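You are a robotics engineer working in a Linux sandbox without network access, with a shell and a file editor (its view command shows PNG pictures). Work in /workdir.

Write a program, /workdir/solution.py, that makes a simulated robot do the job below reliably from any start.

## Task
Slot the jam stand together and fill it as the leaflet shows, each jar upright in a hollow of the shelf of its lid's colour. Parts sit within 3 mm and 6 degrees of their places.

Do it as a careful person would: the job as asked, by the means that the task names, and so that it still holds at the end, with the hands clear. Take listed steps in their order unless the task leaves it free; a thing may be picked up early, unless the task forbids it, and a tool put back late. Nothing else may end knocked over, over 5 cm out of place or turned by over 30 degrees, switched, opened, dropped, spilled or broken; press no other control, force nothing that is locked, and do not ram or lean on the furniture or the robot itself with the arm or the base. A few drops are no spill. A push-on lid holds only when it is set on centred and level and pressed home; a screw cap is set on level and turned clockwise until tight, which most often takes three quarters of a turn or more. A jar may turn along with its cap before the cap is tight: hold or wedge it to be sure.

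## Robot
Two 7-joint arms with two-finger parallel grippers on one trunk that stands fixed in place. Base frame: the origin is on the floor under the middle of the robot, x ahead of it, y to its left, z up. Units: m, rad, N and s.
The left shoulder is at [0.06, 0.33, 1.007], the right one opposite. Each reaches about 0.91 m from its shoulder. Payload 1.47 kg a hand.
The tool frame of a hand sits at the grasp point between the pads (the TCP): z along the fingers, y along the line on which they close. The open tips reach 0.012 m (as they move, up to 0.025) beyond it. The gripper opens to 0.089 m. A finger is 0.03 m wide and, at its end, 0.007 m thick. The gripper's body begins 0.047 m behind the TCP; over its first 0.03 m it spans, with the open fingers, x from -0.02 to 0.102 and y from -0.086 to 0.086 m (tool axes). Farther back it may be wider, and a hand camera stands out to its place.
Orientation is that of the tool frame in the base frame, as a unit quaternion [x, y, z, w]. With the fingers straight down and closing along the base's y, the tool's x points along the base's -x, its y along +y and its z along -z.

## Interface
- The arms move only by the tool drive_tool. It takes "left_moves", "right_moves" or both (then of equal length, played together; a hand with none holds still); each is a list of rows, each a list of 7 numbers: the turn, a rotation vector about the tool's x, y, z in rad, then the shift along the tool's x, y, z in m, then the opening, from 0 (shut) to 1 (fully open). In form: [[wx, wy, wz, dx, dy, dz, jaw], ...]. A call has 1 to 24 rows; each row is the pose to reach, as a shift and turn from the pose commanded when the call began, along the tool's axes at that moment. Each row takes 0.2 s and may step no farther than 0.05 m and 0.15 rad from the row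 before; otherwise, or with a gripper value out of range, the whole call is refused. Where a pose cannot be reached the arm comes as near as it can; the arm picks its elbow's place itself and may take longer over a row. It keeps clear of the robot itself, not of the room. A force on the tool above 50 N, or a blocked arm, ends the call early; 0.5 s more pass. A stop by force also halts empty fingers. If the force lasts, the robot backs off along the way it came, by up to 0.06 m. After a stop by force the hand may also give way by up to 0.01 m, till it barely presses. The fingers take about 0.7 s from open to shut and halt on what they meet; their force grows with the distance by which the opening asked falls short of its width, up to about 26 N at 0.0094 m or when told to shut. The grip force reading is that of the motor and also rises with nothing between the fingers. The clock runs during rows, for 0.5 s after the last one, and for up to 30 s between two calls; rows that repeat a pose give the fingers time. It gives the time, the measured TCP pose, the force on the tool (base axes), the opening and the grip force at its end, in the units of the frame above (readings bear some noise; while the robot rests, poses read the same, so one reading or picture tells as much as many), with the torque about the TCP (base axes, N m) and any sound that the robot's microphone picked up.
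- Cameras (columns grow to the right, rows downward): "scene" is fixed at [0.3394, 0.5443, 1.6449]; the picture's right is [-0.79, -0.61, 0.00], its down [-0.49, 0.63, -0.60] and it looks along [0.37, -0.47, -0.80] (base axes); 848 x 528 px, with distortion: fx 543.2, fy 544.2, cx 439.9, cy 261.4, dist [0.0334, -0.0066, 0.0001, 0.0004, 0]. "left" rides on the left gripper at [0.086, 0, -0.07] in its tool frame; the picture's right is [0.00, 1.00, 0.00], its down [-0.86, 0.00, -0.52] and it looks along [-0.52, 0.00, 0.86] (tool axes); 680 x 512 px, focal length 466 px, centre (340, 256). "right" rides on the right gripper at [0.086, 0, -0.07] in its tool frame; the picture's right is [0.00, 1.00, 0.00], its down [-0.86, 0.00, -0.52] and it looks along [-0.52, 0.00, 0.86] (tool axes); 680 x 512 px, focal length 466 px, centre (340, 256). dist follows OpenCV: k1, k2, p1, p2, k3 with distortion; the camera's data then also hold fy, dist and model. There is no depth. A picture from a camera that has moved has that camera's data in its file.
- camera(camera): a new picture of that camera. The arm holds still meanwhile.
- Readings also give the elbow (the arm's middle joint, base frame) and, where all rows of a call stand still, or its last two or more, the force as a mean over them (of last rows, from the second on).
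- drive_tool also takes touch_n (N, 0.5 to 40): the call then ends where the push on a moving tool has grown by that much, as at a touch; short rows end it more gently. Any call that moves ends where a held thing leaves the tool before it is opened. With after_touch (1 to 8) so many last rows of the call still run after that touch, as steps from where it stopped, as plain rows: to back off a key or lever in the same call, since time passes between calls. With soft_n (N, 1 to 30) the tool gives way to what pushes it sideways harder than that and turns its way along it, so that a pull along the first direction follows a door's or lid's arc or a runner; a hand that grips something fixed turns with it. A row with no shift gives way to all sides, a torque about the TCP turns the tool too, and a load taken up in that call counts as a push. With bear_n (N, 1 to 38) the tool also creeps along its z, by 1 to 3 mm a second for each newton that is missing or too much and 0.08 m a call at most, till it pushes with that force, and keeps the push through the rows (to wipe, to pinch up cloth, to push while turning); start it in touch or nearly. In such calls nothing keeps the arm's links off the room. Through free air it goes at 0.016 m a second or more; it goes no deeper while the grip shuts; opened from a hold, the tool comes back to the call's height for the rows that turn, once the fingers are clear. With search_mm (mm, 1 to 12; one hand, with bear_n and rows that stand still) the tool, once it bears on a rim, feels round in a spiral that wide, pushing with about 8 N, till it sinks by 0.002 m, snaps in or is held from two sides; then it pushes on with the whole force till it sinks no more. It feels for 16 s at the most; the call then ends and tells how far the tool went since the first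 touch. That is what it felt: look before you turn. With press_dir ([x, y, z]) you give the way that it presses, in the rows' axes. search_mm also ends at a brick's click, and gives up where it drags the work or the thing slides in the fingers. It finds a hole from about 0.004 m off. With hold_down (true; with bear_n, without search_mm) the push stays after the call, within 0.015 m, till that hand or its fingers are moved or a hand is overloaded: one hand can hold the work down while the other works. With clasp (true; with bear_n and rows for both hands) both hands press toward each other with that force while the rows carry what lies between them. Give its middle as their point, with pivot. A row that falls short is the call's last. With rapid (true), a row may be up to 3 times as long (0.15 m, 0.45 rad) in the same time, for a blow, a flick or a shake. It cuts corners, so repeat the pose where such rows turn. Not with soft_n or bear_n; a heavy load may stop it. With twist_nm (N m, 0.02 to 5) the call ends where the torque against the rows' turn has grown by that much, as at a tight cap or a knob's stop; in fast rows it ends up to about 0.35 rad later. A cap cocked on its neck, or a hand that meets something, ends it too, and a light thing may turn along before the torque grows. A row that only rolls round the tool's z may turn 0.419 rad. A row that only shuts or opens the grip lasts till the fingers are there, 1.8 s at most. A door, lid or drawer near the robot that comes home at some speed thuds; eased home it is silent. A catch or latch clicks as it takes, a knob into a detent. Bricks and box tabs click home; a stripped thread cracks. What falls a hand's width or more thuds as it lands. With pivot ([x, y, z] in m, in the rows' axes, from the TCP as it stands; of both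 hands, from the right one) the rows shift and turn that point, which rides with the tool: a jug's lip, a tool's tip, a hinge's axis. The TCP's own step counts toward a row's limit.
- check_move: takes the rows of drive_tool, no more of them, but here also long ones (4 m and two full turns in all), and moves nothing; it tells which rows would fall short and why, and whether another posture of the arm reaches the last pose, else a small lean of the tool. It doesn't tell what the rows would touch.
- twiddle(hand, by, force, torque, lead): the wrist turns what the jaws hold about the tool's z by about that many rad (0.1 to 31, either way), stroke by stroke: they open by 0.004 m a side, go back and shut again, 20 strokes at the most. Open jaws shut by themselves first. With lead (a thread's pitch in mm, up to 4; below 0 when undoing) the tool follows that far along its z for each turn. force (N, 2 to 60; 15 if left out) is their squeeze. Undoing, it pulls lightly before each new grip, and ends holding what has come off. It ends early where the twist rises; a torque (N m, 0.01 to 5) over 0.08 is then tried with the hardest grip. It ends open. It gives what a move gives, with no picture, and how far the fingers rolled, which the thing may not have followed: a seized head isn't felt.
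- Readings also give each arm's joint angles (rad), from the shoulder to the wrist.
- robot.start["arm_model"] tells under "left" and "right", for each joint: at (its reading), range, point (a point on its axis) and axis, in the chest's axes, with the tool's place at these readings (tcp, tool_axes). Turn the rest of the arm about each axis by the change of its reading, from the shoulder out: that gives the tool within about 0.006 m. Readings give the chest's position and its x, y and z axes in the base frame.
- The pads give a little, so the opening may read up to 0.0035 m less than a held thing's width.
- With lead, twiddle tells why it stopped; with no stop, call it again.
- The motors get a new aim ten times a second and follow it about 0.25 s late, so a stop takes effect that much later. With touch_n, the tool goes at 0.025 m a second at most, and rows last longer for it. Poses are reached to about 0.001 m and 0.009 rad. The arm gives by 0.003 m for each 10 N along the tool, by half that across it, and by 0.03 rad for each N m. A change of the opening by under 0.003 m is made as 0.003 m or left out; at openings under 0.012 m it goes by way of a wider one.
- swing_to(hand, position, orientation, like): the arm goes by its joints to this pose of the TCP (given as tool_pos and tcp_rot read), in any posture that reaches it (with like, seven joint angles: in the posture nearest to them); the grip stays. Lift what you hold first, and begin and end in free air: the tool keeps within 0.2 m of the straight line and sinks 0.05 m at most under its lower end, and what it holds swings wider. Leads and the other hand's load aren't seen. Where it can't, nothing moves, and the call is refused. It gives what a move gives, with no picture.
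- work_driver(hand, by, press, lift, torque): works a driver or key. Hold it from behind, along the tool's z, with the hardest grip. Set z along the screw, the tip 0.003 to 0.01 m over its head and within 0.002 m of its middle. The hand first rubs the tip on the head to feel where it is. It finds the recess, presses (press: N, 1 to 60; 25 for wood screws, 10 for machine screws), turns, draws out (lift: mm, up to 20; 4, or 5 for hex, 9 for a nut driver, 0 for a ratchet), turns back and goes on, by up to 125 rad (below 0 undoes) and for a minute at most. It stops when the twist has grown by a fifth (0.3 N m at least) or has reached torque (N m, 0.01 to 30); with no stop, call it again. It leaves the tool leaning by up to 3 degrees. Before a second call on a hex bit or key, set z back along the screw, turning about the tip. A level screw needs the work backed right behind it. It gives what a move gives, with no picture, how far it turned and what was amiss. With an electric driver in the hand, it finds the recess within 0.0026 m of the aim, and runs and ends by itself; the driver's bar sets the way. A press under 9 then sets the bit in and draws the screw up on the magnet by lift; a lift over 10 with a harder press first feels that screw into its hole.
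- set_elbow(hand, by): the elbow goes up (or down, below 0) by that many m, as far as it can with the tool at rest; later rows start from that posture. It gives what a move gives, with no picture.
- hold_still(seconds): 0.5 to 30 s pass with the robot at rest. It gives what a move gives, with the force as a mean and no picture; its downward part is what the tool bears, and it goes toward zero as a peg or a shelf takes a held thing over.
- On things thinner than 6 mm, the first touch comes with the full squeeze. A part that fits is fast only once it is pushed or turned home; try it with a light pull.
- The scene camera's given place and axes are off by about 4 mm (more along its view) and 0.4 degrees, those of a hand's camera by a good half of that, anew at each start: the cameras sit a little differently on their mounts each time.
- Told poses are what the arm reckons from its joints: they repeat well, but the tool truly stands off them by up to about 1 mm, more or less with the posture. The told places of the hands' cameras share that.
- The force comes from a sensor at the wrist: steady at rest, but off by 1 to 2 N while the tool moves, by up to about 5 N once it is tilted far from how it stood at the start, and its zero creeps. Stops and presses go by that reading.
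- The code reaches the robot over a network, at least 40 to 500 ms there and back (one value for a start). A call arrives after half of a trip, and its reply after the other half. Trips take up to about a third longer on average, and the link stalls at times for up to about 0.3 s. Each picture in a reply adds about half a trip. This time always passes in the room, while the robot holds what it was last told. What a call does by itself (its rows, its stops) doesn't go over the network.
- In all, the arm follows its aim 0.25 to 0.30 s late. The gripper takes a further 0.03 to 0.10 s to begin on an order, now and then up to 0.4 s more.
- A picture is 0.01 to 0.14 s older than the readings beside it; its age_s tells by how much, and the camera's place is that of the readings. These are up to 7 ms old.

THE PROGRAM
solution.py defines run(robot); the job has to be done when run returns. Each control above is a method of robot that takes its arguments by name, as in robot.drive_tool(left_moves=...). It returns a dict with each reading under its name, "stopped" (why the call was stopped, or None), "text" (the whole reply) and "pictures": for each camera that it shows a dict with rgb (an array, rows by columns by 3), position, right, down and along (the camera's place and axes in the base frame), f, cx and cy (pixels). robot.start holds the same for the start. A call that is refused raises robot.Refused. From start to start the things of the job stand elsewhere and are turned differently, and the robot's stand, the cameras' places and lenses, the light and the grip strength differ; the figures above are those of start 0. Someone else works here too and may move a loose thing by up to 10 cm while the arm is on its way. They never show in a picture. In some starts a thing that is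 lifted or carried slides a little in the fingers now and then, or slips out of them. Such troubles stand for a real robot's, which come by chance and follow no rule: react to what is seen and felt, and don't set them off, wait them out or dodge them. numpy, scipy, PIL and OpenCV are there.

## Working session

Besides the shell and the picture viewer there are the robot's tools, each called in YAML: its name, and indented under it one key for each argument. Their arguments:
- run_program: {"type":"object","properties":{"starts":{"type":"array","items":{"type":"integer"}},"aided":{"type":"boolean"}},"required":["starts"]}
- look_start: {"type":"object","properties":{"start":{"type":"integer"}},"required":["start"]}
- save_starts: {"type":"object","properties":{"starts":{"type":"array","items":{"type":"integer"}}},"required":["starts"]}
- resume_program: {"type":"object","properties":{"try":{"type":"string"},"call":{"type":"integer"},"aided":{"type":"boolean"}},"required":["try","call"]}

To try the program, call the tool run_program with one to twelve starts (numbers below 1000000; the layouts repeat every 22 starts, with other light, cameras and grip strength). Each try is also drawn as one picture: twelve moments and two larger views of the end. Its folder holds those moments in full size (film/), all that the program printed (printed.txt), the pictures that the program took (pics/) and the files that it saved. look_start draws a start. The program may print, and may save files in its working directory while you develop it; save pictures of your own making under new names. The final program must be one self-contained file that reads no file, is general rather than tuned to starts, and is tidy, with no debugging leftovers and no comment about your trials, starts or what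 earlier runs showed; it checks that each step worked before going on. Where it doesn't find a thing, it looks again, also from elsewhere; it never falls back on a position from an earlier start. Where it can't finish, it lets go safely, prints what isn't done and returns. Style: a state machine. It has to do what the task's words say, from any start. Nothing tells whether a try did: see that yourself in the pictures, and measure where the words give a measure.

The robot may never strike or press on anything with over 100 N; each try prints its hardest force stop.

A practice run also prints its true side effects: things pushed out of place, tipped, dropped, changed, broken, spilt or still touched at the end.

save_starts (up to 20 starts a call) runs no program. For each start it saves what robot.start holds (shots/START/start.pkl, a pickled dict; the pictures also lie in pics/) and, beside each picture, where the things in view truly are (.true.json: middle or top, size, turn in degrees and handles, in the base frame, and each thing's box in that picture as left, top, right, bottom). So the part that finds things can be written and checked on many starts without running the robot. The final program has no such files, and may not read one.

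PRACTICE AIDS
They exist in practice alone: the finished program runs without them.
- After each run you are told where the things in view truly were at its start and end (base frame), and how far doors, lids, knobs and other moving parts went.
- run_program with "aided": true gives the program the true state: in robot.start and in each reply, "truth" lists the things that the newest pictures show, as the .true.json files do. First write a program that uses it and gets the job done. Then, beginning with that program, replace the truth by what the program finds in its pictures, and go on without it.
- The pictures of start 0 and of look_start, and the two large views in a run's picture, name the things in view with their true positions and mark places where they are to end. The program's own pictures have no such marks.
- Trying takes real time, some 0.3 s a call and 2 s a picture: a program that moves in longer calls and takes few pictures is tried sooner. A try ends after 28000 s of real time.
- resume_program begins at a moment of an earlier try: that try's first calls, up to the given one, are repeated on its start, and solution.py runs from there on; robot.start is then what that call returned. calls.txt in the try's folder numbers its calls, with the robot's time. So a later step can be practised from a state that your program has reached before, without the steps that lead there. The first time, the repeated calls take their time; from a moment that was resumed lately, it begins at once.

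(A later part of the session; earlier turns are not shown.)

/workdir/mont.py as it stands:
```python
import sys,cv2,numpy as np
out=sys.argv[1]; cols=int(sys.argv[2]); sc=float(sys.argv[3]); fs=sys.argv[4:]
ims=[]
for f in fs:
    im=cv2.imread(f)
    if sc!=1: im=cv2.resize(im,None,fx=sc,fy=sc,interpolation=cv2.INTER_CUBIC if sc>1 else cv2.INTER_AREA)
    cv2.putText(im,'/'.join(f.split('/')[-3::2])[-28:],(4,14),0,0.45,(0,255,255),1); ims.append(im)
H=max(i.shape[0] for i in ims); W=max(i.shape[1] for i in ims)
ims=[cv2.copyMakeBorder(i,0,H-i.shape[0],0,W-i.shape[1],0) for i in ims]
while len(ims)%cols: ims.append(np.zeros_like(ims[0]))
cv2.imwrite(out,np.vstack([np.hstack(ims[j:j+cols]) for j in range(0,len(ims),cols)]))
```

```bash
cd /workdir && ls && wc -l src/*.py util.py mont.py
```

```text
mont.py
pics
runs
shots
solution.py
src
start0
tmp
util.py
  243 src/a_core.py
   34 src/dev.py
   74 src/t1.py
    8 src/t2.py
   31 src/t3.py
   38 src/t4.py
   32 util.py
   11 mont.py
  471 total
```

```bash
cd /workdir && cat src/a_core.py
```

```text
import itertools
from dataclasses import dataclass, field

import cv2
import numpy as np
from scipy import ndimage
from scipy.spatial.transform import Rotation

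MM = 1e-3
DEG = np.pi / 180
UP = np.array([0.0, 0.0, 1.0])


# ---------------------------------------------------------------- poses (4 x 4)

def pose(position=(0, 0, 0), axes=None):
    T = np.eye(4)
    T[:3, 3] = position
    if axes is not None:
        T[:3, :3] = axes
    return T


def turn(vector):
    return Rotation.from_rotvec(vector).as_matrix()


def level(x, y, z, yaw=0.0):
    return pose((x, y, z), turn((0, 0, yaw)))


def inverse(T):
    return pose(-T[:3, :3].T @ T[:3, 3], T[:3, :3].T)


def apply(T, points):
    return np.asarray(points) @ T[:3, :3].T + T[:3, 3]


def moved(T, shift):
    return pose(T[:3, 3] + shift, T[:3, :3])


def twist_of(T):
    """Rotation vector and shift of a pose, as one row of six."""
    return np.r_[Rotation.from_matrix(T[:3, :3]).as_rotvec(), T[:3, 3]]


def from_twist(twist):
    return pose(twist[3:], turn(twist[:3]))


def yaw_of(T):
    return np.arctan2(T[1, 0], T[0, 0])


def wrap(angle):
    return (angle + np.pi) % (2 * np.pi) - np.pi


def gap(A, B):
    """Distance and angle between two poses."""
    twist = twist_of(inverse(A) @ B)
    return np.linalg.norm(twist[3:]), np.linalg.norm(twist[:3])


def blend(A, B, share):
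    return A @ from_twist(twist_of(inverse(A) @ B) * share)


def hand_down(heading, lean=0.0):
    """Tool axes with the camera on the side of `heading`, fingers swung that way by `lean`."""
    return turn((0, 0, heading)) @ turn((0, -lean, 0)) @ np.diag([1.0, -1.0, -1.0])


def heading_of(T):
    return np.arctan2(T[0, 1], -T[1, 1])


# ---------------------------------------------------------------- boxes

@dataclass
class Boxes:
    """Oriented boxes: centres (n, 3), axes as columns (n, 3, 3), half sizes (n, 3)."""
    centre: np.ndarray
    axes: np.ndarray
    half: np.ndarray

    @staticmethod
    def of(spans):
        """From rows of x0, x1, y0, y1, z0, z1 in millimetres."""
        s = np.array(spans, float).reshape(-1, 3, 2) * MM
        return Boxes(s.mean(2), np.tile(np.eye(3), (len(s), 1, 1)), abs(s[..., 1] - s[..., 0]) / 2)

    @staticmethod
    def join(sets):
        sets = [Boxes.of([]), *sets]
        return Boxes(*(np.concatenate([getattr(b, k) for b in sets]) for k in ("centre", "axes", "half")))

    def at(self, T):
        return Boxes(apply(T, self.centre), T[:3, :3] @ self.axes, self.half)

    def corners(self):
        signs = np.array(list(itertools.product((-1, 1), repeat=3)))
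        return self.centre[:, None] + np.einsum("nij,nkj->nki", self.axes, self.half[:, None] * signs)

    def clearance(self, other, cap=0.03):
        """Least separation from the other boxes (below 0 where they cut), at most `cap`."""
        reach_a = np.einsum("nij,nj->ni", abs(self.axes), self.half)
        reach_b = np.einsum("nij,nj->ni", abs(other.axes), other.half)
        apart = abs(other.centre[None] - self.centre[:, None]) - reach_a[:, None] - reach_b[None]
        i, j = np.nonzero(apart.max(2) < cap)
        if not len(i):
            return cap
        A, B = self.axes[i].transpose(0, 2, 1), other.axes[j].transpose(0, 2, 1)
        crossed = np.cross(A[:, :, None], B[:, None]).reshape(-1, 9, 3)
        length = np.linalg.norm(crossed, axis=2, keepdims=True)
        lines = np.concatenate([A, B, np.where(length > 1e-3, crossed / (length + 1e-12), A[:, :1])], 1)
        apart = (abs(np.einsum("nki,ni->nk", lines, other.centre[j] - self.centre[i]))
                 - np.einsum("nkj,nj->nk", abs(lines @ self.axes[i]), self.half[i])
                 - np.einsum("nkj,nj->nk", abs(lines @ other.axes[j]), other.half[j]))
        return min(cap, apart.max(1).min())

    def hide(self, eye, points, slack=0.3 * MM):
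        """Which points lie behind one of the boxes, seen from `eye`."""
        if not len(self.half) or not len(points):
            return np.zeros(len(points), bool)
        start = np.einsum("ni,nij->nj", eye - self.centre, self.axes)[:, None]
        ray = (points - eye) @ self.axes
        ray = np.where(abs(ray) < 1e-9, 1e-9, ray)
        half = (self.half - slack)[:, None]
        t0, t1 = (-half - start) / ray, (half - start) / ray
        enter, leave = np.minimum(t0, t1).max(2), np.maximum(t0, t1).min(2)
        return ((enter < leave) & (enter < 1) & (leave > 0)).any(0)


def cylinder(radius, z0, z1):
    """Four crossed boxes that enclose an upright cylinder (millimetres)."""
    slab = Boxes.of([(-radius, radius, -0.415 * radius, 0.415 * radius, z0, z1)])
    return Boxes.join(slab.at(level(0, 0, 0, k * np.pi / 4)) for k in range(4))


def rod(a, b, radius):
    z = (b - a) / np.linalg.norm(b - a)
    x = np.cross(z, UP if abs(z[2]) < 0.9 else (1.0, 0.0, 0.0))
    x /= np.linalg.norm(x)
    return Boxes(((a + b) / 2)[None], np.array([x, np.cross(z, x), z]).T[None],
                 np.array([[radius, radius, np.linalg.norm(b - a) / 2]]))


# ---------------------------------------------------------------- the gripper's shape

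FULL_OPENING = 0.089


def tip_reach(opening):
    """How far the finger tips stand beyond the TCP at an opening."""
    return np.sqrt(0.0547 ** 2 - (opening / 2 - 0.0095) ** 2) - 0.030


def pad_boxes(opening):
    w, t = opening / 2 / MM, tip_reach(opening) / MM
    return Boxes.of([(-15, 15, s * w, s * (w + 7), t - 40, t) for s in (-1, 1)])


def hand_boxes(opening):
    """All of the gripper but its pads."""
    w, t = opening / 2 / MM, tip_reach(opening) / MM
    elbow = 55 + 0.72 * w
    spans = [(-23, 34, -52, 52, -85, -47), (-37, 37, -52, 52, -150, -85), (-38, 38, -53, 53, -190, -150),
             (-58, -30, -18, 18, -122, -83), (72, 109, -15, 15, -101, -65), (34, 80, -6, 6, -130, -88)]
    for s in (-1, 1):
        spans += [(-8, 8, s * (w + 7), s * (w + 13), t - 42, t - 11),
                  (-16, 16, s * (w + 1), s * (w + 18), -50, t - 40),
                  (-7, 7, s * (w + 18), s * (w + 30), -50, t - 46),
                  (-7, 7, s * (w + 18), s * elbow, -92, t - 57)]
    return Boxes.of(spans)


# ---------------------------------------------------------------- arm kinematics

UPPER_ARM = np.array([0.0525, 0.0, 0.293])
FOREARM = np.array([-0.0775, 0.0, 0.3425])
WRIST_TO_TCP = np.array([-0.076, 0.0, 0.2468])
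STRAIGHT_ELBOW = np.arctan2(UPPER_ARM[0], UPPER_ARM[2]) - np.arctan2(FOREARM[0], FOREARM[2])


class Kinematics:
    """Closed-form postures of one arm, one for each angle of its last joint."""

    def __init__(self, model, chest):
        self.shoulder = np.array(model["point"][0]) + chest
        self.range = np.array(model["range"])
        sign = np.sign(model["axis"][0][2])
        self.signs = np.array([sign, 1, sign, 1, sign, 1, sign])
        self.roll = np.linspace(-2.95, 2.95, 119)
        self.unroll = turn(np.outer(-self.roll, UP))

    def postures(self, T):
        """Joint angles (n, 7), elbows and wrists (n, 3) of the postures that reach T."""
        R6 = T[:3, :3] @ np.diag([-1.0, -1.0, 1.0]) @ self.unroll
        reach = T[:3, 3] - R6 @ WRIST_TO_TCP - self.shoulder
        a, b = np.linalg.norm(UPPER_ARM), np.linalg.norm(FOREARM)
        cosine = ((reach ** 2).sum(1) - a * a - b * b) / (2 * a * b)
        keep = np.tile(np.flatnonzero(abs(cosine) < 1), 2)
        if not len(keep):
            return np.zeros((0, 7)), np.zeros((0, 3)), np.zeros((0, 3))
        side = np.repeat([-1, 1], len(keep) // 2)
        R6, reach, q7 = R6[keep], reach[keep], self.roll[keep]
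        q4 = STRAIGHT_ELBOW + np.arccos(cosine[keep])
        unbend = turn(np.outer(-q4, (0, 1, 0)))
        g = unbend @ UPPER_ARM + FOREARM
        rx, rz = (reach * R6[..., 0]).sum(1), (reach * R6[..., 2]).sum(1)
        ratio = g[:, 2] / np.hypot(rx, rz)
        q6 = wrap(side * np.arccos(np.clip(ratio, -1, 1)) - np.arctan2(rx, rz))
        z4 = np.cos(q6)[:, None] * R6[..., 2] - np.sin(q6)[:, None] * R6[..., 0]
        x4 = (reach - g[:, 2:] * z4) / g[:, :1]
        y4 = np.cross(z4, x4)
        q5 = np.arctan2(-(x4 * R6[..., 1]).sum(1), (y4 * R6[..., 1]).sum(1))
        R3 = np.stack([x4, y4, z4], 2) @ unbend
        q1, q2 = np.arctan2(R3[:, 1, 2], R3[:, 0, 2]), np.arccos(np.clip(R3[:, 2, 2], -1, 1))
        q3 = np.arctan2(R3[:, 2, 1], -R3[:, 2, 0])
        back = abs(q3) > np.pi / 2
        q1, q2, q3 = wrap(q1 + back * np.pi), np.where(back, -q2, q2), wrap(q3 + back * np.pi)
        q = np.stack([q1, q2, q3, q4, q5, q6, q7], 1) * self.signs
        good = (abs(ratio) < 1) & (q > self.range[:, 0] + 0.1).all(1) & (q < self.range[:, 1] - 0.1).all(1)
        return q[good], (self.shoulder + R3 @ UPPER_ARM)[good], (self.shoulder + reach)[good]

    def best(self, T):
        """(strain, joints, elbow, wrist) of the easiest elbow-up posture at T, or None."""
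        q, elbow, wrist = self.postures(T)
        good = (elbow[:, 2] > self.shoulder[2] + 0.02) & (q[:, 3] > 0.68) & (abs(q[:, 4]) < 2.2)
        if not good.any():
            return None
        q, elbow, wrist = q[good], elbow[good], wrist[good]
        strain = (4 * np.maximum(1.15 - q[:, 3], 0) ** 2 + 4 * np.maximum(q[:, 3] - 2.6, 0) ** 2
                  + 0.05 * q[:, 2] ** 2 + 0.05 * q[:, 4] ** 2 + np.maximum(abs(q[:, 6]) - 2.3, 0) ** 2
                  + np.maximum(0.3 - q[:, 5], 0) ** 2)
        k = np.argmin(strain)
        return strain[k], q[k], elbow[k], wrist[k]

    def bearing(self, point):
        return np.arctan2(*(point - self.shoulder)[1::-1])
```

```bash
cd /workdir && cat src/dev.py src/t4.py util.py mont.py
```

```text
import pickle
np.set_printoptions(precision=1,suppress=True,linewidth=170)
class Dev:
    def __init__(s,robot):
        s.robot=robot; st=s.r=robot.start; s.shots=[]
        s.kin={h:Kinematics(st['arm_model'][h],np.array(st['chest position'])) for h in ('left','right')} if 'arm_model' in st else None
        s.jaw={h:st[h+'_gripper_width']/FULL_OPENING for h in ('left','right')}
        s.aim={h:s.cur(h) for h in ('left','right')}
        s.T={}
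        for t in st.get('truth',[]): s.T.setdefault(t['name'],[]).append(t)
    def cur(s,h): return pose(s.r[h+'_tool_pos'],Rotation.from_quat(s.r[h+'_tcp_rot']).as_matrix())
    def rows(s,h,poses,tag='',**k):
        A=s.aim[h]
        rows=[[*map(float,twist_of(inverse(A)@p)),float(min(1,s.jaw[h]))] for p in poses]
        r=s.r=s.robot.drive_tool(**{h+'_moves':rows},**k); target=poses[-1]
        s.aim[h]=target if not r['stopped'] and 'bear_n' not in k and 'soft_n' not in k else s.cur(h)
        e=Rotation.from_matrix(s.cur(h)[:3,:3]@target[:3,:3].T).as_rotvec()
        extra=[l for l in r['text'].split('\n') if not l.startswith(('left_','right_','clock','chest','left joints','right joints'))]
        if tag: print(tag,'t',r['clock'],'err',(s.cur(h)[:3,3]-target[:3,3])*1e3,'mrad',np.round(e*1e3),'F',r[h+'_force'],'M',r[h+'_moment'],'w',r[h+'_gripper_width'],(r['stopped'] or '')[:160],extra)
    def drive(s,h,target,w=None,step=0.04,hold=0,tag='',**k):
        if w is not None: s.jaw[h]=w/FULL_OPENING
        A=s.aim[h]; d,a=gap(A,target); n=max(1,int(np.ceil(max(d/step,a/0.14))))
        s.rows(h,[blend(A,target,(i+1)/n) for i in range(n)]+[target]*hold,tag,**k)
    def swing(s,h,target):
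        b=s.kin[h].best(target)
        s.r=s.robot.swing_to(hand=h,position=target[:3,3].tolist(),orientation=Rotation.from_matrix(target[:3,:3]).as_quat().tolist(),like=b[1].tolist()); s.aim[h]=target
    def pic(s,c,tag):
        r=s.robot.camera(camera=c); s.shots.append((tag,{k:v for k,v in s.r.items() if k!='pictures'},dict(r['pictures'][c]),r.get('truth'))); return r.get('truth')
    def show(s,names,c='scene'):
        for t in s.pic(c,c):
            if any(n in t['name'] for n in names): print('   truth',t['name'],t['centre'],t['yaw'],t['tilt'],t['foot_top_z'])
    def save(s): pickle.dump(s.shots,open('shots.pkl','wb'))
def P(t,dz): return level(*t['centre'][:2],t['centre'][2]+dz,t['yaw']*DEG)
MOUNT=pose((0.0852,0,-0.0705),np.array([[0,1,0],[-0.8558,0,-0.5173],[-0.5173,0,0.8558]]).T)
def run(robot):
    d=Dev(robot); T=d.T
    def campose(cam,heading,lean=31.15*DEG):
        R=hand_down(heading,lean); return pose(np.array(cam)-R@MOUNT[:3,3],R)
    def go(h,A,tag):
        if d.kin[h].best(A) is None: return False
        try: d.swing(h,A)
        except robot.Refused: return False
        d.pic(h,tag); return True
    for h in ('left','right'):
        A=d.aim[h].copy(); A[2,3]=1.16; d.drive(h,A)
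    go('left',campose((0.52,0.30,1.30),0),'survey'); go('right',campose((0.50,-0.42,1.30),0),'survey')
    go('right',campose((0.70,-0.15,1.28),0.2),'survey')
    d.swing('right',pose((0.3,-0.55,1.15),hand_down(-0.7)))
    go('left',campose((0.72,0.15,1.28),-0.2),'survey')
    d.swing('left',pose((0.3,0.55,1.15),hand_down(0.7)))
    truth={}
    d.pic('scene','scene')
    for s in d.shots:
        for t in s[3]: truth.setdefault(t['name'],t)
    for h,name in (('left','purple jar shelf'),('right','slate foot')):
        c=np.array(truth[name]['centre']); b=d.kin[h].bearing(c)
        for dh in (-1.3,0,1.3):
            for back in (0,0.05,0.1,0.15,0.2,0.25):
                cam=c+[-back*np.cos(b),-back*np.sin(b),0.33]
                a=(c-cam)/np.linalg.norm(c-cam); A=campose(cam,b+dh)
                v=np.cross(-UP,a); R=turn(v)@A[:3,:3]
                if go(h,pose(cam-R@MOUNT[:3,3],R),'calib'): break
        if h=='left':
            t=truth['stepped side']; R=hand_down(np.pi/2,25*DEG)
            go(h,P(t,0)@pose((0,0.0,0.14),R),'side')
        else:
            t=truth.get('purple jam jar')
            if t: go(h,moved(pose(t['centre'],hand_down(d.kin[h].bearing(np.array(t['centre'])),25*DEG)),[0,0,0.16]),'jar')
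        A=d.aim[h].copy(); A[2,3]=1.08; A[:2,3]=0.8*A[:2,3]+0.2*d.kin[h].shoulder[:2]; d.drive(h,A)
        if h=='left': d.swing('left',pose((0.3,0.55,1.15),hand_down(0.7)))
    d.save()
import numpy as np, cv2, json
def load(path):
    c=json.load(open(path+'.json'))
    c={k:(np.array(v) if isinstance(v,list) else v) for k,v in c.items()}
    c['rgb']=cv2.imread(path+'.png')[:,:,::-1].copy()
    return c
def proj(c,P):
    d=np.asarray(P,float)-c['position']
    x=d@c['right'];y=d@c['down'];z=d@c['along']
    x=x/z;y=y/z
    if 'dist' in c:
        k1,k2,p1,p2,k3=c['dist'];r2=x*x+y*y;k=1+k1*r2+k2*r2*r2+k3*r2**3
        x,y=x*k+2*p1*x*y+p2*(r2+2*x*x),y*k+p1*(r2+2*y*y)+2*p2*x*y
    return np.stack([c['cx']+c['f']*x,c['cy']+c.get('fy',c['f'])*y],-1)
def rect(c,o,ex,ey,xr,yr,s=4,grid=10):
    xs=np.arange(xr[0]*s,xr[1]*s)/s; ys=np.arange(yr[1]*s,yr[0]*s,-1)/s
    X,Y=np.meshgrid(xs,ys)
    P=np.array(o)+X[...,None]*1e-3*np.array(ex)+Y[...,None]*1e-3*np.array(ey)
    uv=proj(c,P).astype(np.float32)-0.5
    im=cv2.remap(c['rgb'][:,:,::-1],uv[...,0],uv[...,1],cv2.INTER_CUBIC)
    if grid:
        ov=im.copy()
        for x in range(int(np.ceil(xr[0]/grid))*grid,xr[1],grid):
            u=int((x-xr[0])*s); cv2.line(ov,(u,0),(u,im.shape[0]),(0,255,0),1)
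            cv2.putText(im,str(x),(u-10,12),0,0.35,(255,255,255),1);cv2.putText(ov,str(x),(u-10,12),0,0.35,(255,255,255),1)
        for y in range(int(np.ceil(yr[0]/grid))*grid,yr[1],grid):
            v=int((yr[1]-y)*s); cv2.line(ov,(0,v),(im.shape[1],v),(0,255,0),1)
            cv2.putText(im,str(y),(0,v+4),0,0.35,(255,255,255),1);cv2.putText(ov,str(y),(0,v+4),0,0.35,(255,255,255),1)
        im=cv2.addWeighted(im,0.75,ov,0.25,0)
    return im
def ax(deg):
    a=np.radians(deg); return np.array([np.cos(a),np.sin(a),0]),np.array([-np.sin(a),np.cos(a),0])
import sys,cv2,numpy as np
out=sys.argv[1]; cols=int(sys.argv[2]); sc=float(sys.argv[3]); fs=sys.argv[4:]
ims=[]
for f in fs:
    im=cv2.imread(f)
    if sc!=1: im=cv2.resize(im,None,fx=sc,fy=sc,interpolation=cv2.INTER_CUBIC if sc>1 else cv2.INTER_AREA)
    cv2.putText(im,'/'.join(f.split('/')[-3::2])[-28:],(4,14),0,0.45,(0,255,255),1); ims.append(im)
H=max(i.shape[0] for i in ims); W=max(i.shape[1] for i in ims)
ims=[cv2.copyMakeBorder(i,0,H-i.shape[0],0,W-i.shape[1],0) for i in ims]
while len(ims)%cols: ims.append(np.zeros_like(ims[0]))
cv2.imwrite(out,np.vstack([np.hstack(ims[j:j+cols]) for j in range(0,len(ims),cols)]))
```

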